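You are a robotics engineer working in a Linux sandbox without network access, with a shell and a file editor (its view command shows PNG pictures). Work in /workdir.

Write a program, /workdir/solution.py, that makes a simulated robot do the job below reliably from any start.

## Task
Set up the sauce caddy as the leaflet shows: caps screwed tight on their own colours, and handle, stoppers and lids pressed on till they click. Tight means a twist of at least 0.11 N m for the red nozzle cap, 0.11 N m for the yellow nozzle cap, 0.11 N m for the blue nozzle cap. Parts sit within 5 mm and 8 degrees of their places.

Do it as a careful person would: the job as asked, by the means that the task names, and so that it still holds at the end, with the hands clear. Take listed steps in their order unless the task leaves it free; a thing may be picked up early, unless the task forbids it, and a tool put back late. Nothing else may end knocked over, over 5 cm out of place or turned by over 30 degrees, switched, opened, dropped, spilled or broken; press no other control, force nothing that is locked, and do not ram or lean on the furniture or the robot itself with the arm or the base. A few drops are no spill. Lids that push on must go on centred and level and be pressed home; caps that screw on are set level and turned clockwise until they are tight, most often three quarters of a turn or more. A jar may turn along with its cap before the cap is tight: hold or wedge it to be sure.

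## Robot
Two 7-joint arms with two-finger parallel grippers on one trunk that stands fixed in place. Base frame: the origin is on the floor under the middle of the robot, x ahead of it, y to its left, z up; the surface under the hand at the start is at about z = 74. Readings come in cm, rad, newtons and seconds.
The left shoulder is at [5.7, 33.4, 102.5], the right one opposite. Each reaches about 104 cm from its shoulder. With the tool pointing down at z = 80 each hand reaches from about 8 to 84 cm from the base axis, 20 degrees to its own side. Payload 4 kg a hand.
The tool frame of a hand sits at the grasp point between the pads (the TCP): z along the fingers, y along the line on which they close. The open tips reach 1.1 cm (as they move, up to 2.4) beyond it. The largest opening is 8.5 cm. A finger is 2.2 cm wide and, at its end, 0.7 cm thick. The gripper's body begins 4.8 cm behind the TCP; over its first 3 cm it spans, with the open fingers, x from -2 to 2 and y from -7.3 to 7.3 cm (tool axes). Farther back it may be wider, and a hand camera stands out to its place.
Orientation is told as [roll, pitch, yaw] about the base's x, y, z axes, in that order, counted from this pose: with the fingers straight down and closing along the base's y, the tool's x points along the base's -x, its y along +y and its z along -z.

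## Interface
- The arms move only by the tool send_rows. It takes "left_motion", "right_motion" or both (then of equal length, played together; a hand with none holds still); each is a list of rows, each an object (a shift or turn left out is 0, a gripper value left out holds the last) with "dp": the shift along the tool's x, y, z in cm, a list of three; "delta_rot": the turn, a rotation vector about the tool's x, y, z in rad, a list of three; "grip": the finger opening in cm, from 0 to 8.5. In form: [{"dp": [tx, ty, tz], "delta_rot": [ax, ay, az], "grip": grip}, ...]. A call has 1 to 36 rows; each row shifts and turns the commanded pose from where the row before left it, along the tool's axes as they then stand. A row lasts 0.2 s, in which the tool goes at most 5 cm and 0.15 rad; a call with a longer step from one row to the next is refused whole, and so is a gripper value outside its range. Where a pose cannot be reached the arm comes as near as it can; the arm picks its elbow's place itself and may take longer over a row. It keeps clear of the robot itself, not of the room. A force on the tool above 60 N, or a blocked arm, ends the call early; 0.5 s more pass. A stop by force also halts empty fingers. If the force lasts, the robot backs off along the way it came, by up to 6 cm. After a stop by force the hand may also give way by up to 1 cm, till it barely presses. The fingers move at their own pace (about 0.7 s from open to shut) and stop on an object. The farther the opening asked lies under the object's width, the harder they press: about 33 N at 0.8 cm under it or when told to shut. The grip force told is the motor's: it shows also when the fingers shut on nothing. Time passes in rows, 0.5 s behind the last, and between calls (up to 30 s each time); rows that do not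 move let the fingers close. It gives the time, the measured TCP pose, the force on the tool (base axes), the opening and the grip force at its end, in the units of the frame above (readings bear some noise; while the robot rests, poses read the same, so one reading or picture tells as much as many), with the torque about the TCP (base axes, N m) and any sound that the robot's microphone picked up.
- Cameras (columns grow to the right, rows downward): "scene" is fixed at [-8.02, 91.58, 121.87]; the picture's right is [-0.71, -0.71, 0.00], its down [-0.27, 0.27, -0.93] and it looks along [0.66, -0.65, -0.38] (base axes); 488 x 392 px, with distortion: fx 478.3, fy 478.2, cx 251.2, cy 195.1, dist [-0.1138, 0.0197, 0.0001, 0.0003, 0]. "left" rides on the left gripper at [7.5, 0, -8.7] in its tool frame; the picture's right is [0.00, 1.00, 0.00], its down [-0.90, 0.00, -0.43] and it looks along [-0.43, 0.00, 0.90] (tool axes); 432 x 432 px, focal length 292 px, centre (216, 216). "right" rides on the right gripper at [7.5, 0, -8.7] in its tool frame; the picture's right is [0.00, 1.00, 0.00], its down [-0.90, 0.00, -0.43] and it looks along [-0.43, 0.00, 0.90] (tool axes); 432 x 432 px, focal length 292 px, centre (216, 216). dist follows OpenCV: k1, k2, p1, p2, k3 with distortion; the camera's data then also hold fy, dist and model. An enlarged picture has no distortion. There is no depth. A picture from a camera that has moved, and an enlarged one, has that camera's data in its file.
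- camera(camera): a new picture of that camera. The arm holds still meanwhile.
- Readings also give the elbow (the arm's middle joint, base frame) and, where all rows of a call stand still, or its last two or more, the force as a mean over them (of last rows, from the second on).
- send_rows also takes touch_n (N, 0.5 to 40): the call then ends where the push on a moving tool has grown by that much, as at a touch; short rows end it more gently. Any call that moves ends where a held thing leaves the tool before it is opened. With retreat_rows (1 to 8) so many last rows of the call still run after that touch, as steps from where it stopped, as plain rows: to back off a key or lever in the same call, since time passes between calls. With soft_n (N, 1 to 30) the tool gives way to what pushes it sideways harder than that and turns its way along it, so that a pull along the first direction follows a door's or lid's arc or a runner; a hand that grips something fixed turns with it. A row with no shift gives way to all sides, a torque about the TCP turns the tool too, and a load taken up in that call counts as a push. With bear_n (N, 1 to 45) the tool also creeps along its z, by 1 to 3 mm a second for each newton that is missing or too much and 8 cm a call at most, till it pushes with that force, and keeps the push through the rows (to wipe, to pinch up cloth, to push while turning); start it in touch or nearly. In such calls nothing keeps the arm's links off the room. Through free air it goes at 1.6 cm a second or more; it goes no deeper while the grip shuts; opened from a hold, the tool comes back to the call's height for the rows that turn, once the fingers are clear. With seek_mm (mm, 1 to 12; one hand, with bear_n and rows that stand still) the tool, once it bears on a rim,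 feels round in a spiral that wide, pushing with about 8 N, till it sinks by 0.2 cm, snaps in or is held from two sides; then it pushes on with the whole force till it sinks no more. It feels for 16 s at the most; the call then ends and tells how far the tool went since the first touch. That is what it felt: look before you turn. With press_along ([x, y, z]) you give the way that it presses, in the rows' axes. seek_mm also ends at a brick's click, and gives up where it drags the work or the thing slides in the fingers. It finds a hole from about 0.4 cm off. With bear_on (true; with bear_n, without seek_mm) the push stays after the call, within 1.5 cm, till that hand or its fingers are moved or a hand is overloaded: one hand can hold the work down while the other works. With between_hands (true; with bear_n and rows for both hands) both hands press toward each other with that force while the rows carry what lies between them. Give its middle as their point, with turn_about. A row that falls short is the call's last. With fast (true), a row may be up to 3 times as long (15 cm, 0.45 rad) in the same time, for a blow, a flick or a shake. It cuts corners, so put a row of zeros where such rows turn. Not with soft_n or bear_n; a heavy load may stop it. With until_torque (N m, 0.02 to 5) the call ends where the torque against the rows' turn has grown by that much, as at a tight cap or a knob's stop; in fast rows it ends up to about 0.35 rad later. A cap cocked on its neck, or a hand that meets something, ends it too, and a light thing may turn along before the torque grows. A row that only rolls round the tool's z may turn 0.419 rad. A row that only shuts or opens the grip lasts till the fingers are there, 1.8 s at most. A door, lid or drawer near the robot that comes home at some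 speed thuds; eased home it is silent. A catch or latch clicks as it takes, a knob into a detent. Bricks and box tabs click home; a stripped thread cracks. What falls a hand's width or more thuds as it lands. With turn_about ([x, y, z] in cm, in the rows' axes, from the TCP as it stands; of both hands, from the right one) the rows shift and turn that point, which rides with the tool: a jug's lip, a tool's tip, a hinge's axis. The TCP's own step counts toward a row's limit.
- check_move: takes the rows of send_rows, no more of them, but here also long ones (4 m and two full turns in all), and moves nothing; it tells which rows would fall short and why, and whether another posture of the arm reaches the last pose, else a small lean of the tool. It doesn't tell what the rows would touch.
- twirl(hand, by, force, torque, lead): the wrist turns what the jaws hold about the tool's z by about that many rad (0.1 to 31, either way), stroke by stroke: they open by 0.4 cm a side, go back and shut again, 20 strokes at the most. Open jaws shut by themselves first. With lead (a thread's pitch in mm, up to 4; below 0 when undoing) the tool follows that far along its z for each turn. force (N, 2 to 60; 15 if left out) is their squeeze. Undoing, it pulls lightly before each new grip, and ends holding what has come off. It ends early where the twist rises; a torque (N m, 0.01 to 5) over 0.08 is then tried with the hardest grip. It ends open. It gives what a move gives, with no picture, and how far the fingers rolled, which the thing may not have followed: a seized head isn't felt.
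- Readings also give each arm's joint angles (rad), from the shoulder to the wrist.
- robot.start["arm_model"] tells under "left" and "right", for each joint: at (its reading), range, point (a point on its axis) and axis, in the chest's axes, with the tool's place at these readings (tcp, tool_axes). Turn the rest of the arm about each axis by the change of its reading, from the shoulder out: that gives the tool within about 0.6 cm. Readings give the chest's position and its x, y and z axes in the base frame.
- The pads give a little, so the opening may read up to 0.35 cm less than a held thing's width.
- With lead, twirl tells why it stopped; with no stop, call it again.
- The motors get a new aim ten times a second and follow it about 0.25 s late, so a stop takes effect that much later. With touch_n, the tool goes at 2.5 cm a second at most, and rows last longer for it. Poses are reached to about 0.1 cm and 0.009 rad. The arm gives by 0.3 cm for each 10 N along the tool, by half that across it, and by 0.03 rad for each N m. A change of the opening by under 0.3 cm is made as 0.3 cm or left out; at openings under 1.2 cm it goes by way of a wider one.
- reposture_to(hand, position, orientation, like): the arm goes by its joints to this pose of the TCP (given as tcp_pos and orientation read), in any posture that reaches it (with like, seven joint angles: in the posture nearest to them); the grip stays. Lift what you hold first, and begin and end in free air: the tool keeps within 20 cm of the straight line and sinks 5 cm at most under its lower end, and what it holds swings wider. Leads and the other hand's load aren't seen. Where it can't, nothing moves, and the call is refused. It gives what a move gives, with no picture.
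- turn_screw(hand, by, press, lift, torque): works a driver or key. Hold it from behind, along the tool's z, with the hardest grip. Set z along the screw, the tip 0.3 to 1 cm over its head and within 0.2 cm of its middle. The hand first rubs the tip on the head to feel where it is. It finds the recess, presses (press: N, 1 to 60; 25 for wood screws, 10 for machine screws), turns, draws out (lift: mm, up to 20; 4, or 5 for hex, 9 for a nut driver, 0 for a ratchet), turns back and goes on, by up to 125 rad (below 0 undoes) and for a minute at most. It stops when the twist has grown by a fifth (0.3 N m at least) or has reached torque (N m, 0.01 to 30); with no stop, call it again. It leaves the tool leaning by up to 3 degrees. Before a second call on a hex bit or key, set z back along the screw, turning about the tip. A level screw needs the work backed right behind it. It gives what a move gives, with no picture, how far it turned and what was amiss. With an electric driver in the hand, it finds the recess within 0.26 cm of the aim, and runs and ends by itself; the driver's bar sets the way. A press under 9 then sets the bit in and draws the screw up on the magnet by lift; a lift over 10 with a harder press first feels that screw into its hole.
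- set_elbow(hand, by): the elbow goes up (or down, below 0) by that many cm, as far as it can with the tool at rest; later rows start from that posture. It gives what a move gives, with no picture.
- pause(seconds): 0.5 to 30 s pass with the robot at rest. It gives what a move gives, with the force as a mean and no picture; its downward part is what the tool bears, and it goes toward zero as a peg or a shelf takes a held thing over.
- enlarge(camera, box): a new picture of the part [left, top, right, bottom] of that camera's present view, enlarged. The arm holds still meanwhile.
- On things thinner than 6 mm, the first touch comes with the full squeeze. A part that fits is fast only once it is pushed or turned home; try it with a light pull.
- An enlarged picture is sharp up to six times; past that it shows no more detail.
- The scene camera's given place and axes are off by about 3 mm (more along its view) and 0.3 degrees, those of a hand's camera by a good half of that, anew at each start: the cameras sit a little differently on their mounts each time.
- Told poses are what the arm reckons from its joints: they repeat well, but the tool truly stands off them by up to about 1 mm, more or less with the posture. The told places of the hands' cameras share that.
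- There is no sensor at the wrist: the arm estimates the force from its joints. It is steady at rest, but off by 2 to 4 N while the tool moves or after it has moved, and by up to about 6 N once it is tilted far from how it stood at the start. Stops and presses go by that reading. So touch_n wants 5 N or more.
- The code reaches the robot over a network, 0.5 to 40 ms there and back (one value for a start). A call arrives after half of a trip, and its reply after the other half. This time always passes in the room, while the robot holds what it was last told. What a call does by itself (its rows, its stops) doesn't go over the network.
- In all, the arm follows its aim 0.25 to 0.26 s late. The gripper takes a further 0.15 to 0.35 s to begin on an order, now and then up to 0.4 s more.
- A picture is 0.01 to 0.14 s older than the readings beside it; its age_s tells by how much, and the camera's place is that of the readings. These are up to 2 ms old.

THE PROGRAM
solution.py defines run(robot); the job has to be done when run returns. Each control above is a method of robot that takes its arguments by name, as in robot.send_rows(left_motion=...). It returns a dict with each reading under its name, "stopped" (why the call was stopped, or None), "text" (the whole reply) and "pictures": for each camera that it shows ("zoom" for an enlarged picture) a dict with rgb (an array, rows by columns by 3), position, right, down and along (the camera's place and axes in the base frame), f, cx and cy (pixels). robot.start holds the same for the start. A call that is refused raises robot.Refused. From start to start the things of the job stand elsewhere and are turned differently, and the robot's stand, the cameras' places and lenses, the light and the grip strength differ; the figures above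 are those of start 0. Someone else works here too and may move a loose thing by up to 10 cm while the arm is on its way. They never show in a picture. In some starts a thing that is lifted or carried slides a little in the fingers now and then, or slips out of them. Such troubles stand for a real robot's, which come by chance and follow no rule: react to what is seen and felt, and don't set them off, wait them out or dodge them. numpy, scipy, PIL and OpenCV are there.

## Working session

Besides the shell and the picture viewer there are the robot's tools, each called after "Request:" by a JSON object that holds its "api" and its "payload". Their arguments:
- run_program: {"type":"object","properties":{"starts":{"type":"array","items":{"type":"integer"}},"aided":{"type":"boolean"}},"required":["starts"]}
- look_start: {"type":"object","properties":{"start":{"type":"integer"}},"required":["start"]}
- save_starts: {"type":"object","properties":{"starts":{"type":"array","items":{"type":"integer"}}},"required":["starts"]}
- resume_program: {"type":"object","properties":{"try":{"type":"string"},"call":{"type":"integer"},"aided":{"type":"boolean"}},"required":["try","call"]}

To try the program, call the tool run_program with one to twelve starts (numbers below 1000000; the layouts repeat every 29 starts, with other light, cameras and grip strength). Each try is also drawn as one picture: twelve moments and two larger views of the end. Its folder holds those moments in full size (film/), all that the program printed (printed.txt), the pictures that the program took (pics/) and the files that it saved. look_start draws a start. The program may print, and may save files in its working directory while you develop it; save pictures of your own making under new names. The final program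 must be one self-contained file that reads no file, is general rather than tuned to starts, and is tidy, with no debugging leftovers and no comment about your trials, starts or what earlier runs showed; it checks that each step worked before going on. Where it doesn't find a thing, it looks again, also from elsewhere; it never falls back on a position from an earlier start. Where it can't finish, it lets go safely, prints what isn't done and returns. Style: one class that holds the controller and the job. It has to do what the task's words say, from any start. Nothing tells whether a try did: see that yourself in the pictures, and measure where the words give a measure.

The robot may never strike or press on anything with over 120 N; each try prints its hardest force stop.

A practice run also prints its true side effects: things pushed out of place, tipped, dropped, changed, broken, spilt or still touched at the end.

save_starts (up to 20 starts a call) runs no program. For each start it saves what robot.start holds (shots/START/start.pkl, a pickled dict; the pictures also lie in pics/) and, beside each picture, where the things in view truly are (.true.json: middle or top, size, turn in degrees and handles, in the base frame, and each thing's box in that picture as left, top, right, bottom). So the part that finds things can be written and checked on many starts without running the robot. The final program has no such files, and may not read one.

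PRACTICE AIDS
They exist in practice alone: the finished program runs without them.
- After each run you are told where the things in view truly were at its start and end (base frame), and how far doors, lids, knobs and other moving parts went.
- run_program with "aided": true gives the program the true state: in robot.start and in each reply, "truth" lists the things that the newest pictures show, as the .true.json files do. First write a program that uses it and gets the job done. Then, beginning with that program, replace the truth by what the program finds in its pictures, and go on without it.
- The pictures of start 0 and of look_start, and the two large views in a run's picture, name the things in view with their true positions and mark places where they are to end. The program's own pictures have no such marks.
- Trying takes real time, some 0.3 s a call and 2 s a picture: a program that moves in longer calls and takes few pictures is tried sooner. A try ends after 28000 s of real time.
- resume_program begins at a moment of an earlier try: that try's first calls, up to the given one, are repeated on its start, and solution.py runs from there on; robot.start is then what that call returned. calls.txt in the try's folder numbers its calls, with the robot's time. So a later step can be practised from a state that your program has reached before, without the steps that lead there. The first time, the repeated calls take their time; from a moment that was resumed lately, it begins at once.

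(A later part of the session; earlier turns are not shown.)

```bash
cd /workdir/dev && cat core.py parts.py kin.py head.py
```

```text
from functools import lru_cache
from itertools import product
from types import SimpleNamespace as Record

import cv2
import numpy as np
from numpy.linalg import norm
from scipy.spatial import ConvexHull
from scipy.spatial.transform import Rotation

X, Y, Z = np.eye(3)
TABLE, BOARD, FLOOR = 74.0, 74.8, 0.4
ROW, PITCH = 3.05, 5.9
BOARD_SIZE = 15.5, 42
WORK_AREA = (-20, -58), (36, 60)
SIDE, OTHER = {"left": 1, "right": -1}, {"left": "right", "right": "left"}
UPPER_ARM, FOREARM, WRIST, REACH = 42.08, 31.43, 31.0, 72.8
CRUISE, STANDOFF, HUB = 92.5, 8.0, np.array([42, 22, 111.0])
STATIONS = np.array([(6, 10, 0.25), (-6, 38, 0.25), (-2, 42, 1.6), (-5, 20, 1.6), (-7, 12, 3.2), (8, 36, 2.9)])
MEETING, SIDE_HOLDS = (48, 0, 97.5), [(4.96, 3.6, 1.2), (4.96, 3.6, 0.6)]
LEAD, CAP_HOME, TIGHT = 0.33, 10.62, 0.2
TILTS = [0] + [sign * tilt for tilt in (0.17, 0.35, 0.55, 0.8, 1.05, 1.3, np.pi / 2, 1.8, 2.05) for sign in (1, -1)]


# ---------------------------------------------------------------- poses

def unit(v):
    return v / np.maximum(norm(v, axis=-1, keepdims=True), 1e-9)


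def turn(vector):
    return cv2.Rodrigues(np.asarray(vector, float))[0]


def turn_vector(matrix):
    return Rotation.from_matrix(matrix).as_rotvec()


def pose(position=(0, 0, 0), axes=np.eye(3)):
    T = np.eye(4)
    T[:3, :3], T[:3, 3] = axes, position
    return T


def inverse(T):
    return pose(-T[:3, :3].T @ T[:3, 3], T[:3, :3].T)


def apply(T, points):
    return np.asarray(points, float) @ T[:3, :3].T + T[:3, 3]


def nudged(T, step):
    """T shifted by step[:3] and turned about its own origin by step[3:]."""
    return pose(T[:3, 3] + step[:3], turn(step[3:]) @ T[:3, :3])


def offset(T, origin):
    """The step that nudges origin to T."""
    return np.r_[T[:3, 3] - origin[:3, 3], turn_vector(T[:3, :3] @ origin[:3, :3].T)]


def raised(T, by):
    return pose(T[:3, 3] + Z * by, T[:3, :3])


def upright(position, yaw=0.0):
    return pose(position, turn(Z * yaw))


def downward(position, yaw):
    """The pose of a hand that points straight down."""
    return pose(position, turn(Z * yaw) * (-1, 1, -1))


def angle(a, b, about):
    return np.arctan2(np.cross(a, b) @ about, a @ b)


def swing(a, b):
    """The rotation vector that takes the direction a to the direction b."""
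    about = unit(np.cross(a, b) + 1e-7 * np.roll(a, 1) * (1, -1, 1))
    return about * angle(a, b, about)


def steps(poses, length, arc):
    """The path through the poses in steps of at most this length and this arc."""
    path = [poses[0]]
    for a, b in zip(poses, poses[1:]):
        step = offset(b, a)
        count = int(max(norm(step[:3]) / length, norm(step[3:]) / arc)) + 1
        path += [nudged(a, step * (i + 1) / count) for i in range(count)]
    return path


def rows(path):
    moves = [inverse(a) @ b for a, b in zip(path, path[1:])]
    return [{"dp": move[:3, 3].tolist(), "delta_rot": turn_vector(move[:3, :3]).tolist()} for move in moves]


# ---------------------------------------------------------------- shapes

def box(x, y, z):
    return np.array([(a, b, c) for a in x for b in y for c in z], float)


def ring(radius, z, count=20):
    angle = np.arange(count) * 2 * np.pi / count
    return np.c_[radius * np.cos(angle), radius * np.sin(angle), np.full(count, z)]


def cloud(pieces, spacing):
    """Points about this far apart all over the surfaces of convex pieces."""
    points = []
    for piece in pieces:
        for triangle in piece[ConvexHull(piece).simplices]:
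            sides = norm(triangle - np.roll(triangle, 1, 0), axis=1)
            apex, a, b = np.roll(triangle, -sides.argmin() - 1, 0)
            down, across = (np.linspace(0, 1, int(1.5 * side / spacing) + 2) for side in (sides.max(), sides.min()))
            points.append((apex + down[:, None, None] * (a - apex + across[:, None] * (b - a))).reshape(-1, 3))
    points = np.vstack([*pieces, *points])
    return points[np.unique((points / spacing).round(), axis=0, return_index=True)[1]]


def solid(pieces):
    """A union of convex pieces, each given by its corners."""
    planes = [np.unique(ConvexHull(p).equations.round(5), axis=0) for p in pieces]
    corners = np.vstack(pieces)
    middle = (corners.min(0) + corners.max(0)) / 2
    return Record(planes=np.vstack(planes), starts=np.cumsum([0] + [len(p) for p in planes[:-1]]), pieces=pieces,
                  corners=corners, middle=middle, bound=norm(corners - middle, axis=1).max(), profile=None)


def lathe(profile, breaks=()):
    """A round shape. Each entry (radius, height, colour) also colours the surface up to the next entry."""
    rz = np.array([p[:2] for p in profile], float)
    cuts = [0, *breaks, len(rz) - 1]
    shape = solid([np.vstack([ring(r, z) for r, z in rz[a:b + 1]]) for a, b in zip(cuts, cuts[1:])])
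    shape.profile, shape.colours = rz, np.array([p[2] for p in profile[:-1]])
    shape.along = unit(np.diff(rz, axis=0))
    return shape


def plate(loops, thickness, colour, pieces):
    """A flat shape whose anticlockwise outline (and clockwise holes) lie in its y-z plane."""
    shape, edges = solid(pieces), []
    for loop in loops:
        points = np.c_[np.zeros(len(loop)), loop]
        for before, a, b in zip(np.roll(points, 1, 0), points, np.roll(points, -1, 0)):
            rim, rim_before = unit(np.cross(b - a, X)), unit(np.cross(a - before, X))
            half = X * thickness / 2
            edges += [(a + half, b + half, rim, X), (a - half, b - half, rim, -X)]
            if np.cross(a - before, b - a)[0] > 0:
                edges.append((a - half, a + half, rim, rim_before))
    samples = []
    for a, b, first, second in edges:
        count = int(norm(b - a) / 0.3 + 0.5)
        samples += [(a + (b - a) * (i + 0.5) / count, unit(b - a), first, second) for i in range(count)]
    shape.edges, shape.colours = np.array(samples).transpose(1, 0, 2), np.array([colour])
    return shape


def mirrored(half):
    return half + [(-y, z) for y, z in half[::-1]]


def distance(shape, T, points):
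    """A lower bound of each point's signed distance from the shape."""
    local = apply(inverse(T), points)
    height = local @ shape.planes[:, :3].T + shape.planes[:, 3]
    return np.maximum.reduceat(height, shape.starts, axis=1).min(1)


def blocked(shape, T, points, eye, grow=0.0):
    """Which of the points the shape, grown by a margin, hides from the eye."""
    back = inverse(T)
    local, source = apply(back, points), apply(back, eye)
    rays = unit(source - local)
    hidden = np.zeros(len(local), bool)
    near = norm(np.cross(shape.middle - local, rays), axis=1) < shape.bound + grow
    if near.any():
        height = local[near] @ shape.planes[:, :3].T + shape.planes[:, 3] - grow
        slope = (source - local[near]) @ shape.planes[:, :3].T
        at = -height / np.where(np.abs(slope) < 1e-9, 1e-9, slope)
        enter = np.maximum.reduceat(np.where(slope < 0, at, 0), shape.starts, axis=1)
        leave = np.minimum.reduceat(np.where(slope >= 0, at, 1), shape.starts, axis=1)
        hidden[near] = (np.maximum(enter, 0) < np.minimum(leave, 1)).any(1)
    return hidden


def outline(shape, T, eye):
    """Points on the shape's contours and colour borders: places, tangents, outward ways and inner colours."""
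    e = apply(inverse(T), eye)
    if shape.profile is None:
        points, tangents, first, second = shape.edges
        keep = (((e - points) * first).sum(1) > 0) != (((e - points) * second).sum(1) > 0)
        found = [(points[keep], tangents[keep], (first + second)[keep], np.repeat(shape.colours, keep.sum()))]
    else:
        found, rz, along = [], shape.profile, shape.along
        normals = along[:, ::-1] * (1, -1)
        for i in range(1, len(rz) - 1):
            radial = ring(1, 0, int(24 + 12 * rz[i, 0]))
            points, tangents = radial * rz[i, 0] + Z * rz[i, 1], radial[:, [1, 0, 2]] * (-1, 1, 0)
            below, above = (radial * n[0] + Z * n[1] for n in normals[i - 1:i + 1])
            low, high = ((e - points) * below).sum(1) > 0, ((e - points) * above).sum(1) > 0
            if normals[i - 1] @ along[i] < -1e-6:
                keep = low != high
                found.append((points[keep], tangents[keep], (below + above)[keep], shape.colours[i - low[keep]]))
            if shape.colours[i - 1] != shape.colours[i]:
                side = i if shape.colours[i - 1] == "white" else i - 1
                outward = (radial * along[side, 0] + Z * along[side, 1]) * (-1 if side == i else 1)
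                keep = np.minimum((unit(e - points) * below).sum(1), (unit(e - points) * above).sum(1)) > 0.2
                found.append((points[keep], tangents[keep], outward[keep], np.repeat(shape.colours[side], keep.sum())))
        for (a, b, n, colour) in zip(rz, rz[1:], normals, shape.colours):
            cosine = (a[0] - n[1] * (e[2] - a[1]) / n[0]) / max(np.hypot(*e[:2]), 1e-6) if abs(n[0]) > 0.05 else 1
            count = int(norm(b - a) / 0.25 + 0.5)
            if abs(cosine) < 1 and count:
                for angle in np.arctan2(e[1], e[0]) + np.arccos(cosine) * np.array([1, -1]):
                    basis = np.array([[np.cos(angle), np.sin(angle), 0], Z])
                    points = (a + (b - a) * (np.arange(count)[:, None] + 0.5) / count) @ basis
                    found.append((points, np.tile(unit(b - a) @ basis, (count, 1)), np.tile(n @ basis, (count, 1)),
                                  np.repeat(colour, count)))
    points, tangents, outward, colours = (np.concatenate(column) for column in zip(*found))
    points = apply(T, points)
    keep = ~blocked(shape, T, points + 0.15 * unit(eye - points), eye, -0.03)
    return points[keep], tangents[keep] @ T[:3, :3].T, outward[keep] @ T[:3, :3].T, colours[keep]


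def bottle_shape(body, label):
    return lathe([(0, 0, body), (2.21, 0, body), (2.48, 0.28, body), (2.48, 4.7, label), (2.48, 8.74, body),
                  (2.3, 9.79, body), (1.46, 10.55, "white"), (1.46, 11.64, "white"), (1.29, 11.9, "white"),
                  (0, 11.9, "")], [6])


def cap_shape(colour):
    return lathe([(r, z, colour) for r, z in [(0, 0), (1.88, 0), (1.88, 1.64), (1.72, 1.84), (0.52, 1.84), (0.4, 2.6),
                                              (0.39, 3.81), (0.27, 4.2), (0, 4.2)]], [4])


def stopper_shape(colour):
    return lathe([(r, z, colour) for r, z in [(0, 0), (0.82, 0), (0.82, 1.73), (0.64, 2.0), (0, 2.0)]])


def jar_shape(colour):
    return lathe([(0, 0, colour), (2.25, 0, colour), (2.44, 0.22, colour), (2.44, 3.6, "white"), (2.44, 5.2, colour),
                  (2.4, 5.45, colour), (2.18, 5.6, colour), (2.18, 6.62, colour), (2.05, 6.8, colour), (0, 6.8, "")], [6])


def lid_shape(colour):
    return lathe([(r, z, colour) for r, z in [(0, 0), (2.52, 0), (2.52, 1.46), (1.5, 1.56), (0, 1.6)]])


def tray_shape(w=6.04, l=9.04, h=4.4, wall=0.25):
    pieces = [box((-w, w), (-l, l), (0, FLOOR))]
    for s in (1, -1):
        pieces += [box((s * w, s * (w - wall)), (-l, l), (0, h)), box((-w, w), (s * l, s * (l - wall)), (0, h))]
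    return plate([mirrored([(l, 0), (l, h)])], 2 * w, "teal", pieces)


SHAKER = lathe([(r, z, "steel") for r, z in [(0, 0), (2.1, 0), (2.28, 0.2), (2.28, 7.81), (1.93, 8.57), (1.19, 8.8),
                                             (0, 8.8)]])
DIVIDER = plate([mirrored([(5.55, 0), (5.7, 0.3), (5.7, 4), (0.57, 4), (0.37, 3.6), (0.37, 2)])], 0.4, "orange",
                [box((-0.2, 0.2), (-5.7, 5.7), (0, 4))])
HANDLE = plate([mirrored([(2.48, 0), (2.68, 0.35), (2.68, 2.05), (3.22, 2.05), (3.22, 0.35), (3.42, 0), (8.55, 0),
                          (8.7, 0.3), (8.7, 4), (6, 4), (4.6, 8), (4.6, 12.4)]), mirrored([(3.6, 10.9), (3.6, 8)])],
               0.6, "black", [box((-0.3, 0.3), (-8.7, 8.7), (0, 4)), box((-0.3, 0.3), (-4.6, 4.6), (10.9, 12.4)),
                              np.vstack([box((-0.3, 0.3), (-6, 6), (4,)), box((-0.3, 0.3), (-4.6, 4.6), (8,))]),
                              box((-0.3, 0.3), (3.6, 4.6), (8, 10.9)), box((-0.3, 0.3), (-4.6, -3.6), (8, 10.9))])
CLIPS = [solid([box((-0.8, 0.8), (-y, y), (0, z))]) for y, z in ((4.6, 1.2), (7.1, 1.8))]
STAND = solid([np.vstack([box((-1, 0.5), (-21.5, 21.5), (-0.5, 30.5)), box((12,), (-21.5, 21.5), (5,))])])
NEIGHBOURS = solid([box((-20, 8), (-95, -60), (0, 4.5)), box((8, 45), (-95, -58.5), (0, 12))])


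def slab(thickness, width, height, colour):
    return plate([mirrored([(width / 2, 0), (width / 2, height)])], thickness, colour,
                 [box((-thickness / 2, thickness / 2), (-width / 2, width / 2), (0, height))])


def tip_reach(opening):
    """How far the finger tips stand beyond the TCP."""
    return np.sqrt(5.75 ** 2 - (opening / 2 - 0.57) ** 2) - 3.3


@lru_cache(None)
def gripper(opening):
    """The hand in its tool frame: a solid that hides things from its camera, and balls that cover all of it."""
    w, tip = opening / 2, tip_reach(opening)
    knuckle = 6.9 - 0.02 * (opening - 3.8) ** 2
    finger = [box((-1.1, 1.1), (w, w + 0.7), (tip - 3.75, tip)),
              box((-0.75, 0.75), (w + 0.6, w + 1.35), (tip - 4.2, tip - 0.6)),
              np.vstack([box((-1.8, 1.8), (w + 0.2, w + 1.4), (tip - 3.8, tip - 4.8)), box((-2, 2), (0.6, 2.1), (-7.8,))]),
              np.vstack([box((-1.35, 1.35), (w + 1.2,), (tip - 4.1,)), box((-1.35, 1.35), (w + 3.4,), (tip - 4.7, tip - 5.5)),
                         box((-1.0, 1.0), (3.0, knuckle), (-8.3,)), box((-1.0, 1.0), (knuckle + 0.3,), (tip - 9.6,))])]
    pads, links = (pieces + [p * (1, -1, 1) for p in pieces] for pieces in (finger[:2], finger[2:]))
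    links.append(np.vstack([box((-1.6, 1.6), (-2, 2), (-4.8,)), box((-2, 2), (-4.3, 4.3), (-8, -10))]))
    body = [np.vstack([ring(3.8, -9.9), ring(3.8, -14), ring(4.7, -16), ring(4.7, -35)]),
            box((-5.6, -3), (-1.7, 1.7), (-8.2, -12.5)), box((6.8, 9.4), (-1.3, 1.3), (-8.7, -11.3)),
            box((3, 7.8), (-4.5, 4.5), (-13, -16))]
    shape = solid(pads + links)
    shape.whole = solid(pads + links + body)
    shape.balls = np.vstack([np.pad(cloud(pieces, spacing), ((0, 0), (0, 1)), constant_values=radius)
                             for pieces, spacing, radius in ((pads, 0.45, 0), (links, 0.9, 0.15), (body, 1.8, 0.5))])
    return shape


# ---------------------------------------------------------------- pictures

HUES = {"red": (3, 8, 0.42), "orange": (22, 4, 0.42), "tan": (31, 5, 0.35), "yellow": (45, 7, 0.45),
        "green": (118, 26, 0.2), "teal": (183, 16, 0.25), "blue": (219, 10, 0.36), "pink": (345, 11, 0.19)}
MOUNT = pose((7.5, 0, -8.7), turn(-0.4459 * Y) @ np.c_[Y, -X, Z])


def ramp(value, start, end):
    return np.clip((value - start) / (end - start), 0, 1)


def likeness(pixels, colour):
    """How much each white-balanced pixel looks like the colour, from 0 to 1."""
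    hue, saturation, value = np.moveaxis(cv2.cvtColor(pixels, cv2.COLOR_RGB2HSV), -1, 0)
    if colour == "white":
        return ramp(saturation, 0.35, 0.2) * ramp(value, 0.35, 0.5)
    if colour == "steel":
        return ramp(saturation, 0.45, 0.3) * ramp(value, 0.1, 0.2)
< truncated lines 324-353 >
...r, place in others:
        if keep.any():
            keep[keep] = ~blocked(other, place, points[keep] + 0.5 * unit(eye - points[keep]), eye, 0.03)
    return keep


def contrast_of(change):
    return np.sqrt((change ** 2).sum(-1) - 0.2 * change.sum(-1) ** 2)


def likenesses(pixels, colours):
    """The likeness of each row of pixels to its own colour."""
    like = np.zeros(pixels.shape[:2])
    for colour in set(colours):
        like[colours == colour] = likeness(pixels[colours == colour], colour)
    return like


def trust_in(contrast, inside, outside, colours):
    """How much a step in the picture looks like the border of something of these colours."""
    telling = ~np.isin(colours, ("steel", "white"))[:, None]
    return contrast ** 2 / (contrast ** 2 + 0.07 ** 2) * (0.05 + 0.95 * inside) * (1 - 0.7 * outside * telling)


def rough_match(view, shape, T, shifts, others):
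    """How well the shape's outline suits the picture at each of the shifts, and how much of it is in sight."""
    points, tangents, outward, colours = outline(shape, T, view.T[:3, 3])
    keep = in_sight(view, points, others) & (np.arange(len(points)) % (len(points) // 50 + 1) == 0)
    if keep.sum() < 8:
        return np.zeros(len(shifts)), 0
    across = unit(np.cross(points - view.T[:3, 3], tangents))[keep]
    across *= np.sign((across * outward[keep]).sum(1, keepdims=True)) * np.clip(0.08 * shape.bound, 0.25, 0.5)
    inner, outer = (sample(view.image, project(view, (points[keep] + s * across)[:, None] + shifts)) for s in (-1, 1))
    colours = colours[keep]
    trust = trust_in(contrast_of(outer - inner), likenesses(inner, colours), likenesses(outer, colours), colours)
    return trust.sum(0), keep.sum()


def find_edges(view, shape, T, reach, others):
    """Seeks the shape's visible outline in the picture, up to reach cm from where the pose T puts it.

    Returns the points, the gradients of their shifts (pixels per cm), the shifts seen and the trust in each.
    """
    eye = view.T[:3, 3]
    points, tangents, outward, colours = outline(shape, T, eye)
    keep = in_sight(view, points, others)
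    points, tangents, outward, colours = (column[keep] for column in (points, tangents, outward, colours))
    local, at = apply(inverse(view.T), points), project(view, points)
    if not len(points):
        return points, points, np.zeros(0), np.zeros(0)
    across = np.cross(points - eye, tangents)
    across *= np.sign((across * outward).sum(1, keepdims=True)) + 1e-9
    across /= np.maximum(norm((across @ view.T[:3, :3])[:, :2], axis=1, keepdims=True), 1e-9)
    normal, gradient = (across @ view.T[:3, :3])[:, :2], across * view.f / local[:, 2:]
    span = int(np.clip(reach * view.f / np.median(local[:, 2]), 2.5, 45) + 0.5)
    ticks = np.arange(-span - 4, span + 5)
    line = at[:, None] + ticks[None, :, None] * normal[:, None]
    side = normal[:, None, ::-1] * (1.2, -1.2)
    strip = (sample(view.image, line - side) + sample(view.image, line) + sample(view.image, line + side)) / 3
    inside = likenesses(strip, colours)

    def shifted(values, by):
        return values[:, 3 + by:values.shape[1] - 3 + by]

    contrast = contrast_of(shifted(strip, 1) - shifted(strip, -1) + 0.5 * (shifted(strip, 2) - shifted(strip, -2)))
    before, after = (shifted(inside, -2) + shifted(inside, -3)) / 2, (shifted(inside, 2) + shifted(inside, 3)) / 2
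    trust = trust_in(contrast, before, after, colours)[:, 1:-1]
    low, mid, high = contrast[:, :-2], contrast[:, 1:-1], contrast[:, 2:]
    trust = trust * ((mid >= low) & (mid > high))
    best = (trust * np.exp(-0.8 * (ticks[4:-4] / span) ** 2)).argmax(1)
    low, mid, high, trust = (values[np.arange(len(best)), best] for values in (low, mid, high, trust))
    fine = np.clip(0.5 * (high - low) / np.maximum(2 * mid - low - high, 1e-6), -0.5, 0.5)
    return points, gradient, best - span + fine, trust


def slopes(points, gradient, frame):
    """How the points' shifts in the picture grow with a step along and about the frame's axes."""
    return np.c_[gradient @ frame[:3, :3], np.cross(points - frame[:3, 3], gradient) @ frame[:3, :3]]


def edge_weights(gradient, shift, trust, reach):
    """Weights that let stray edges count for little and allow for errors that all points of a view share."""
    scale = norm(gradient, axis=1)
    trust = trust / (1 + (shift / np.maximum(0.7, reach * scale / 3)) ** 2)
    return trust * 20 / (20 + trust.sum()) / (1 + (0.05 * scale) ** 2)


# ---------------------------------------------------------------- the job's things

def thing(name, shape, holds=(), base=None, seat=(0, 0, 0), yaw=0.0, entry=4.0):
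    """Something on the table, at the pose T once it is found.

    Each hold is a width, the lowest height of the pads and how far tilted fingers may pass the middle.
    The seat is the thing's place on its base, and the entry is how deep it goes in there.
    """
    return Record(name=name, shape=shape, skin=cloud(shape.pieces, 0.6), holds=holds, base=base, entry=entry,
                  seat=upright(seat, yaw), T=None, mounted=False, clicked=False, done=False)


def leaflet_steps(tray):
    """The parts in the leaflet's order. The tray's x points to its back row and its y to the left."""
    sauces = [("peanut", "tan", "yellow", 0), ("chilli", "red", "red", PITCH), ("soy", "brown", "blue", -PITCH)]
    toppings = [("green", PITCH), ("pink", -PITCH)]
    dividers = [thing(f"{side} divider", DIVIDER, [(0.4, 2.1, 0)], tray, (0, y / 2, FLOOR), np.pi / 2)
                for side, y in (("left", PITCH), ("right", -PITCH))]
    handle = thing("handle", HANDLE, [(0.6, 10.5, 0)], tray, (0, 0, FLOOR))
    bottles = [thing(f"{sauce} bottle", bottle_shape(body, colour), [(2.92, 10.7, 0.5), (4.96, 7, 1.2), *SIDE_HOLDS],
                     tray, (ROW, y, FLOOR)) for sauce, body, colour, y in sauces]
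    caps = [thing(f"{colour} cap", cap_shape(colour), [(3.78, 0.3, 0.5)], bottle, (0, 0, 11.1), entry=0.9)
            for bottle, (_, _, colour, _) in zip(bottles, sauces)]
    stoppers = [thing(f"{colour} stopper", stopper_shape(colour), [(1.65, 0.3, 0.6), (1.65, -0.3, 0.6)], cap, (0, 0, 2.75), entry=1.5)
                for cap, (_, _, colour, _) in zip(caps, sauces)]
    shaker = thing("shaker", SHAKER, [(4.56, 6.2, 0.6), (4.56, 4.6, 1.4), (4.56, 2, 1.2)], tray, (-ROW, 0, FLOOR))
    jars = [thing(f"{colour} jar", jar_shape(colour), [(4.88, 4.3, 1.0), (4.36, 5.7, 0.5), (4.88, 3, 1.2), (4.88, 1, 1.2)], tray,
                  (-ROW, y, FLOOR)) for colour, y in toppings]
    lids = [thing(f"{colour} lid", lid_shape(colour), [(5.04, 0.3, 0.5)], jar, (0, 0, 5.7), entry=1.2)
            for jar, (colour, _) in zip(jars, toppings)]
    return Record(dividers=dividers, handle=[handle], bottles=bottles, caps=caps, stoppers=stoppers,
                  shaker=[shaker], jars=jars, lids=lids)


def is_round(item):
    return item.shape.profile is not None


def is_dull(item):
    return item.shape.colours[0] in ("steel", "black", "brown")


def resting(shape, axes, x, y, ground):
    """The pose in which the shape, turned this way, rests on the ground with its middle over x, y."""
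    middle = axes @ shape.middle
    return pose((x - middle[0], y - middle[1], ground - (shape.corners @ axes[2]).min()), axes)


def middle_of(item):
    return apply(item.T, item.shape.middle)


def top_of(item):
    """A few points on the item's upper end."""
    points = item.skin[item.skin[:, 2] > item.skin[:, 2].max() - 2.5]
    return points[::len(points) // 40 + 1]


def tilt_of(T):
    return np.arccos(np.clip(T[2, 2], -1, 1))


def leans(T):
    return abs(np.sin(2 * tilt_of(T))) > 0.1


def is_seat(T):
    """Whether a part at T stands in the caddy rather than on the board or the table."""
    return T[2, 3] > BOARD + FLOOR / 2 and tilt_of(T) < 0.1


def rise_from(part, T):
    """How far straight up the part must go from T to be free."""
    return part.entry + 0.7 if is_seat(T) else 1.0 if is_round(part) else 2.5


def rest_doubt(T, slack):
    """The likely error of a resting thing's pose along and about the base's axes."""
    return (slack, slack, 0.1, 0.05, 0.05, 0.2) if leans(T) else (slack, slack, 0.02, 0.002, 0.002, 0.2)


# ---------------------------------------------------------------- the arms

def shoulder(hand):
    return np.array([6, 33 * SIDE[hand], 102.5])


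def wrist_of(T):
    return T[:3, 3] - WRIST * T[:3, 2]


def backed(T, by):
    return T @ pose(-Z * by)


def posture(hand, T, flare=0.3):
    """The joint angles for the tool's pose with the elbow up and a little out; None if it is out of reach."""
    side, tool, span = SIDE[hand], T[:3, 2], wrist_of(T) - shoulder(hand)
    length = norm(span)
    if not 28 < length < REACH + 0.01:
        return None
    ahead = span / length
    left = unit(np.cross(Z, ahead))
    rise = np.arccos((UPPER_ARM ** 2 + length ** 2 - FOREARM ** 2) / (2 * UPPER_ARM * length))
    upper = ahead * np.cos(rise) + (np.cross(ahead, left) * np.cos(flare) + side * left * np.sin(flare)) * np.sin(rise)
    fore = unit(span - UPPER_ARM * upper)
    first, second, third = unit(np.cross([Z, upper, fore], [upper, fore, tool]))
    return np.array([-side * np.arctan2(upper[1], upper[0]), angle(Z, upper, first), side * angle(first, second, upper),
                     angle(upper, fore, second), side * angle(second, third, fore), angle(fore, tool, third),
                     side * angle(third, -T[:3, 1], tool)])


def strain(hand, T):
    """A cost that grows as the pose comes near the arm's limits."""
    joints, wrist = posture(hand, T), wrist_of(T)
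    if joints is None:
        return np.inf
    length = norm(wrist - shoulder(hand))
    near = np.array([(length - 70) / 3, (38 - length) / 7, (abs(joints[4]) - 2.1) / 0.6, (joints[5] - 1.65) / 0.3,
                     (0.7 - joints[5]) / 0.4, (abs(joints[6]) - 2.0) / 0.65, (36 - np.hypot(*wrist[:2])) / 10,
                     (-SIDE[hand] * wrist[1] - 10) / 20])
    return np.inf if near.max() > 1 else (np.maximum(near, 0) ** 2).sum()


def within_reach(hand, T):
    """The pose, leant about the TCP as far as the arm's length calls for."""
    out = T[:3, 3] - shoulder(hand)
    widest = np.arccos(np.clip((out @ out + WRIST ** 2 - REACH ** 2) / (2 * WRIST * norm(out)), -1, 1))
    lean = swing(T[:3, 2], unit(out))
    return nudged(T, np.r_[0, 0, 0, unit(lean) * max(norm(lean) - widest, 0)])


def twisting(a, b, twist):
    """The way from a to b that tips the tool directly and rolls it about its own axis by the twist."""
    tip = swing(a[:3, 2], b[:3, 2])
    return [pose(a[:3, 3] + (b[:3, 3] - a[:3, 3]) * t, turn(tip * t) @ a[:3, :3] @ turn(Z * twist * t))
            for t in np.linspace(0, 1, int(2 * (abs(twist) + norm(tip))) + 2)]


def twists(a, b):
    """The short and the long way of rolling the tool from a to b."""
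    twist = angle(turn(swing(a[:3, 2], b[:3, 2])) @ a[:3, 0], b[:3, 0], b[:3, 2])
    return twist, twist - np.copysign(2 * np.pi, twist)


def grasp(part, hold, tilt):
    """The tool's pose in the part's frame. A positive tilt lifts the camera."""
    width, low, bite = hold
    past = bite * abs(np.sin(tilt))
    if is_round(part) and abs(tilt) > 0.6:
        past = min(past, width / 2 - 0.2 - 1.1 * abs(np.cos(tilt)))
    tips = pose((-np.sign(tilt) * past, 0, low + 1.1 * abs(np.sin(tilt))), turn(Y * tilt) * (-1, 1, -1))
    return upright((0, 0, 0), 0 if is_round(part) else np.pi / 2) @ backed(tips, tip_reach(width))


def grasps(part):
    """The part's grasps in which only the pads touch it, each with its width, its tilt and a cost."""
    for tilt, (rank, hold) in product(TILTS if is_round(part) else TILTS[:9], enumerate(part.holds)):
        tool, balls = grasp(part, hold, tilt), gripper(round(hold[0] + 0.6, 1)).balls
        if (distance(part.shape, inverse(tool), balls[:, :3]) - balls[:, 3]).min() > 0.05:
            yield Record(tool=tool, width=hold[0], tilt=tilt, cost=0.3 * rank + 0.7 * (tilt != 0),
                         lever=abs(hold[1] + 1.1 - part.shape.middle[2]) * is_round(part))


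def meeting(hand, tilt):
    """Where a hand that has taken a part from the side holds it out to the other one."""
    return pose(MEETING, turn(Z * SIDE[hand] * 1.75) @ turn(Y * np.pi / 2) * (-1, 1, -1)) @ upright((0, 0, 0), np.pi * (tilt < 0))


def spins(round_=True):
    """The turns about its own z that leave a round or a flat part the same."""
    count = 36 if round_ else 2
    return [upright((0, 0, 0), i * 2 * np.pi / count) for i in range(count)]


def spun_like(part, T, model):
    """The one of the part's equal poses at T that is turned most like the model."""
    local = inverse(T) @ model
    yaw = np.arctan2(local[1, 0] - local[0, 1], local[0, 0] + local[1, 1])
    return T @ upright((0, 0, 0), yaw if is_round(part) else np.round(yaw / np.pi) * np.pi)


def squeezed(part, T):
    """The part's pose in the tool's frame once the pads have centred it and lie flat on it."""
    axes = T[:3, :3]
    if is_round(part):
        change = turn(swing(axes[:, 2], unit(axes[:, 2] * (1, 0, 1))))
    else:
        change = turn(swing(axes[:, 0], Y * np.sign(axes[1, 0])))
    pivot = T[:3, 3] - axes[:, 2] * (axes[:, 2] @ T[:3, 3])
    return pose(pivot * (1, 0, 1) + change @ (T[:3, 3] - pivot), change @ axes)


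class SauceCaddy:
    """Finds the caddy's parts with the hand cameras and puts them together."""

    def __init__(self, robot):
        self.robot, self.state = robot, dict(robot.start)
        self.mount_error = {hand: np.zeros(6) for hand in SIDE}
        self.held, self.parked = dict.fromkeys(SIDE), dict.fromkeys(SIDE, False)
        self.random, self.whim, self.snaps = np.random.default_rng(0), 0.0, 0
        self.white = None
        self.board = thing("board", slab(2 * BOARD_SIZE[0], 2 * BOARD_SIZE[1], BOARD - TABLE, "white"))
        self.leaflet = thing("leaflet", slab(0.3, 42, 30, "white"))
        self.tray = thing("tray", tray_shape())
        self.kit = leaflet_steps(self.tray)
        self.parts = [part for step in vars(self.kit).values() for part in step]
        self.fixtures, self.partner = [], []

    def opening(self, hand):
        return float(np.clip(self.state[f"{hand}_gripper_width"], 0, 8.5))

    def known(self, *excluded):
        return [item for item in (self.leaflet, self.tray, *self.parts)
                if item.T is not None and not any(item is other for other in excluded)]

    def others(self, *excluded):
        return [(item.shape, item.T) for item in self.known(*excluded)]

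    def stack(self, item):
        """The item with all that is mounted on it."""
        return [item] + [each for part in self.parts if part.mounted and part.base is item for each in self.stack(part)]

    def update(self, item, T):
        """Notes the item's new pose. What is mounted on it goes along."""
        change = T @ inverse(item.T)
        for each in self.stack(item):
            each.T = change @ each.T
```

```bash
cd /workdir/dev && sed -n 315,360p core.py && cat arm.py
```

```text
def likeness(pixels, colour):
    """How much each white-balanced pixel looks like the colour, from 0 to 1."""
    hue, saturation, value = np.moveaxis(cv2.cvtColor(pixels, cv2.COLOR_RGB2HSV), -1, 0)
    if colour == "white":
        return ramp(saturation, 0.35, 0.2) * ramp(value, 0.35, 0.5)
    if colour == "steel":
        return ramp(saturation, 0.45, 0.3) * ramp(value, 0.1, 0.2)
    if colour in ("black", "brown"):
        return ramp(value, 0.52, 0.38) * ramp(saturation * value, 0.17, 0.11)
    middle, width, least = HUES[colour]
    away = np.abs((hue - middle + 180) % 360 - 180)
    return ramp(away, width + 5, width - 2) * ramp(saturation, least - 0.08, least + 0.05) * ramp(value, 0.05, 0.1)


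def white_of(rgb):
    """The colour of the bright, neutral surfaces in a picture."""
    pixels = rgb[::4, ::4].reshape(-1, 3).astype(float)
    grey = pixels[np.ptp(pixels, axis=1) <= np.maximum(0.25 * pixels.max(1), 1)]
    return np.maximum(np.median(grey[grey.sum(1) >= np.percentile(grey.sum(1), 60)], axis=0), 1)


def project(view, points):
    local = (np.asarray(points, float) - view.T[:3, 3]) @ view.T[:3, :3]
    return local[..., :2] / np.maximum(local[..., 2:], 1e-3) * view.f + view.centre


def sample(image, at):
    at = at.astype(np.float32)
    return cv2.remap(image, at[..., 0], at[..., 1], cv2.INTER_LINEAR, borderMode=cv2.BORDER_REPLICATE)


def in_sight(view, points, others):
    """Which of the points lie in the picture with neither the fingers nor other things before them."""
    eye, at = view.T[:3, 3], project(view, points)
    keep = ((points - eye) @ view.T[:3, 2] > 2) & (at > 3).all(1) & (at + 4 < view.size).all(1)
    keep[keep] = ~blocked(view.gripper, view.tool, points[keep], eye, 0.08)
    for other, place in others:
        if keep.any():
            keep[keep] = ~blocked(other, place, points[keep] + 0.5 * unit(eye - points[keep]), eye, 0.03)
    return keep


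def contrast_of(change):
    return np.sqrt((change ** 2).sum(-1) - 0.2 * change.sum(-1) ** 2)

    # ------------------------------------------------------------ moving

    def tcp(self, hand):
        axes = Rotation.from_euler("xyz", self.state[f"{hand}_orientation"]).as_matrix() * (-1, 1, -1)
        return pose(self.state[f"{hand}_tcp_pos"], axes)

    def call(self, control, **arguments):
        """Runs one of the robot's controls and keeps track of the readings and of what the hands hold."""
        reply = getattr(self.robot, control)(**arguments)
        self.state.update(reply)
        self.snaps += "snap" in reply["text"]
        for hand, load in self.held.items():
            if load:
                self.update(load.part, self.tcp(hand) @ load.local)
                if self.opening(hand) < load.width * 0.5 or f"({hand} hand): the held thing left" in reply["text"]:
                    self.held[hand] = None
                    raise RuntimeError(f"the {load.part.name} slipped out of the hand")
        return reply

    def send(self, hand, moves, **options):
        """Plays the rows and returns the reason if they were stopped."""
        for first in range(0, len(moves), 36):
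            reply = self.call("send_rows", **{f"{hand}_motion": moves[first:first + 36]}, **options)
            if "out of reach" in reply["text"]:
                raise RuntimeError(f"the {hand} arm fell short of a pose")
            if reply["stopped"]:
                return reply["stopped"]
        return None

    def reachable(self, hand, path):
        kept = path[:-1][::len(path) // 30 + 1] + path[-1:]
        return "every row is in reach" in self.robot.check_move(**{f"{hand}_motion": rows(kept)})["text"]

    def glide(self, hand, *poses, pace=4.0, **options):
        """Moves straight through the poses, at this pace in cm a row. Returns the reason if it was stopped."""
        path = [self.tcp(hand)] + [within_reach(hand, T) for T in steps([self.tcp(hand), *poses], pace, 0.035 * pace)[1:]]
        path = steps(path, 4.9, 0.148)
        if not self.reachable(hand, path):
            raise RuntimeError(f"a pose is out of the {hand} arm's reach")
        return self.send(hand, rows(path) + [{}], **options)

    def align(self, hand, T):
        """Corrects the last bit of the way to a pose close by."""
        for _ in range(3):
            error = offset(T, self.tcp(hand))
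            if norm(error[:3]) < 0.08 and norm(error[3:]) < 0.012:
                break
            if self.send(hand, rows(steps([self.tcp(hand), T], 1, 0.05)) + [{}]):
                raise RuntimeError(f"the {hand} hand met something")

    def grip(self, hand, opening):
        self.send(hand, [{"grip": float(np.clip(opening, 0, 8.5))}])

    def body(self, hand, opening, part=None, local=None):
        """Balls in the tool's frame that cover the hand and the part, if any, that it holds in the local pose."""
        balls = [gripper(round(min(opening, 8.5), 1)).balls]
        for each in self.stack(part) if part else []:
            balls.append(np.pad(apply(local @ inverse(part.T) @ each.T, each.skin), ((0, 0), (0, 1))))
        return np.vstack(balls)

    def gaps(self, balls, T, *excluded):
        """The room between the balls and the table, the board and each other thing near them."""
        points, radii = apply(T, balls[:, :3]), balls[:, 3]
        found = [(points[:, 2] - radii).min() - TABLE, 3.0]
        for i, (shape, place) in enumerate([(self.board.shape, self.board.T), *self.fixtures, *self.partner,
                                            *self.others(*excluded)]):
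            if place is not None:
                corners = apply(place, shape.corners)
                near = ((points > corners.min(0) - 3) & (points < corners.max(0) + 3)).all(1)
                if near.any():
                    found.append((distance(shape, place, points[near]) - radii[near]).min())
                    found[1] = found.pop() if i == 0 else found[1]
        return np.array(found)

    def room(self, hand):
        """A function that tells the least room round the hand and its load at a pose."""
        load = self.held[hand]
        balls = self.body(hand, self.opening(hand), *((load.part, load.local) if load else ()))
        carried = self.stack(load.part) if load else []
        return balls, lambda T: self.gaps(balls, T, *carried).min()

    def routes(self, hand, goal):
        """The ways to the goal that keep clear of things: straight if it is near, else up, across and down."""
        start, (balls, room) = self.tcp(hand), self.room(hand)
        first, last = (min(room(T), 1.2) - 0.15 for T in (start, goal))

        def clear(poses, needed):
            return all(room(within_reach(hand, T)) > needed for T in steps(poses, 1.5, 0.1))

        def above(T, extra):
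            lowest = (apply(T, balls[:, :3])[:, 2] - balls[:, 3]).min()
            return within_reach(hand, raised(T, max(CRUISE + extra - lowest, 0)))

        step = offset(goal, start)
        if norm(step[:2]) < 8 and norm(step[3:]) < 0.8 and clear([start, goal], min(first, last)):
            yield [start, goal]
        joints = posture(hand, goal)
        roll = 0 if joints is None else SIDE[hand] * (joints[6] - self.state[f"{hand}_joint angles"][6])
        for way in (0, 1):
            for extra, detour in ((0, 0), (5, 0), (0, 14), (11, 0), (8, 24)):
                a, b = above(start, extra), above(goal, extra)
                across = twisting(a, b, sorted(twists(a, b), key=lambda twist: abs(twist - roll))[way])
                across = steps(across, 5, 0.3)
                for t, T in zip(np.linspace(0, np.pi, len(across)), across):
                    T[:2, 3] += unit((HUB * (1, SIDE[hand], 1) - T[:3, 3])[:2]) * detour * np.sin(t)
                if clear(across, 1.0) and clear([start, a], first) and clear([b, goal], last):
                    yield [start, *across, goal]

    def travel(self, hand, goal, opening=None):
        """Brings the hand to the goal through free air, with the other arm out of the way."""
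        if opening is not None and abs(opening - self.opening(hand)) > 0.3:
            self.grip(hand, opening)
        if not self.follow(hand, goal):
            self.reposture(hand, goal)
            if not self.follow(hand, goal):
                raise RuntimeError(f"the {hand} hand finds no way to its goal")

    def follow(self, hand, goal):
        """Takes the first route that the arm can follow. Tells whether there was one."""
        for route in self.routes(hand, goal):
            path = steps([route[0]] + [within_reach(hand, T) for T in steps(route, 4.5, 0.135)[1:]], 4.9, 0.148)
            if self.reachable(hand, path):
                self.parked[hand] = False
                if self.send(hand, rows(path) + [{}]):
                    raise RuntimeError(f"the {hand} hand met something on its way")
                return True
        return False

    def reposture(self, hand, like):
        """Goes to free air and there takes up a posture that suits the given pose."""
        hub = HUB * (1, SIDE[hand], 1)
        if not self.follow(hand, pose(hub, self.tcp(hand)[:3, :3])):
            self.follow(hand, within_reach(hand, raised(self.tcp(hand), hub[2] - self.tcp(hand)[2, 3])))
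        self.assume(hand, pose(hub, like[:3, :3]))

    def assume(self, hand, T):
        joints = posture(hand, T)
        self.call("reposture_to", hand=hand, position=T[:3, 3].tolist(), **{} if joints is None else {"like": joints.tolist()},
                  orientation=Rotation.from_matrix(T[:3, :3] * (-1, 1, -1)).as_euler("xyz").tolist())

    def park(self, hand):
        if not self.parked[hand]:
            rest = downward((30, 54 * SIDE[hand], 108), 1.6 * SIDE[hand])
            self.travel(hand, rest)
            if np.abs(posture(hand, rest) - self.state[f"{hand}_joint angles"]).max() > 0.4:
                self.assume(hand, rest)
            self.parked[hand] = True

    def use(self, hand):
        """Gets the other arm out of the way, unless it holds something."""
        if not self.held[OTHER[hand]]:
            self.park(OTHER[hand])
```

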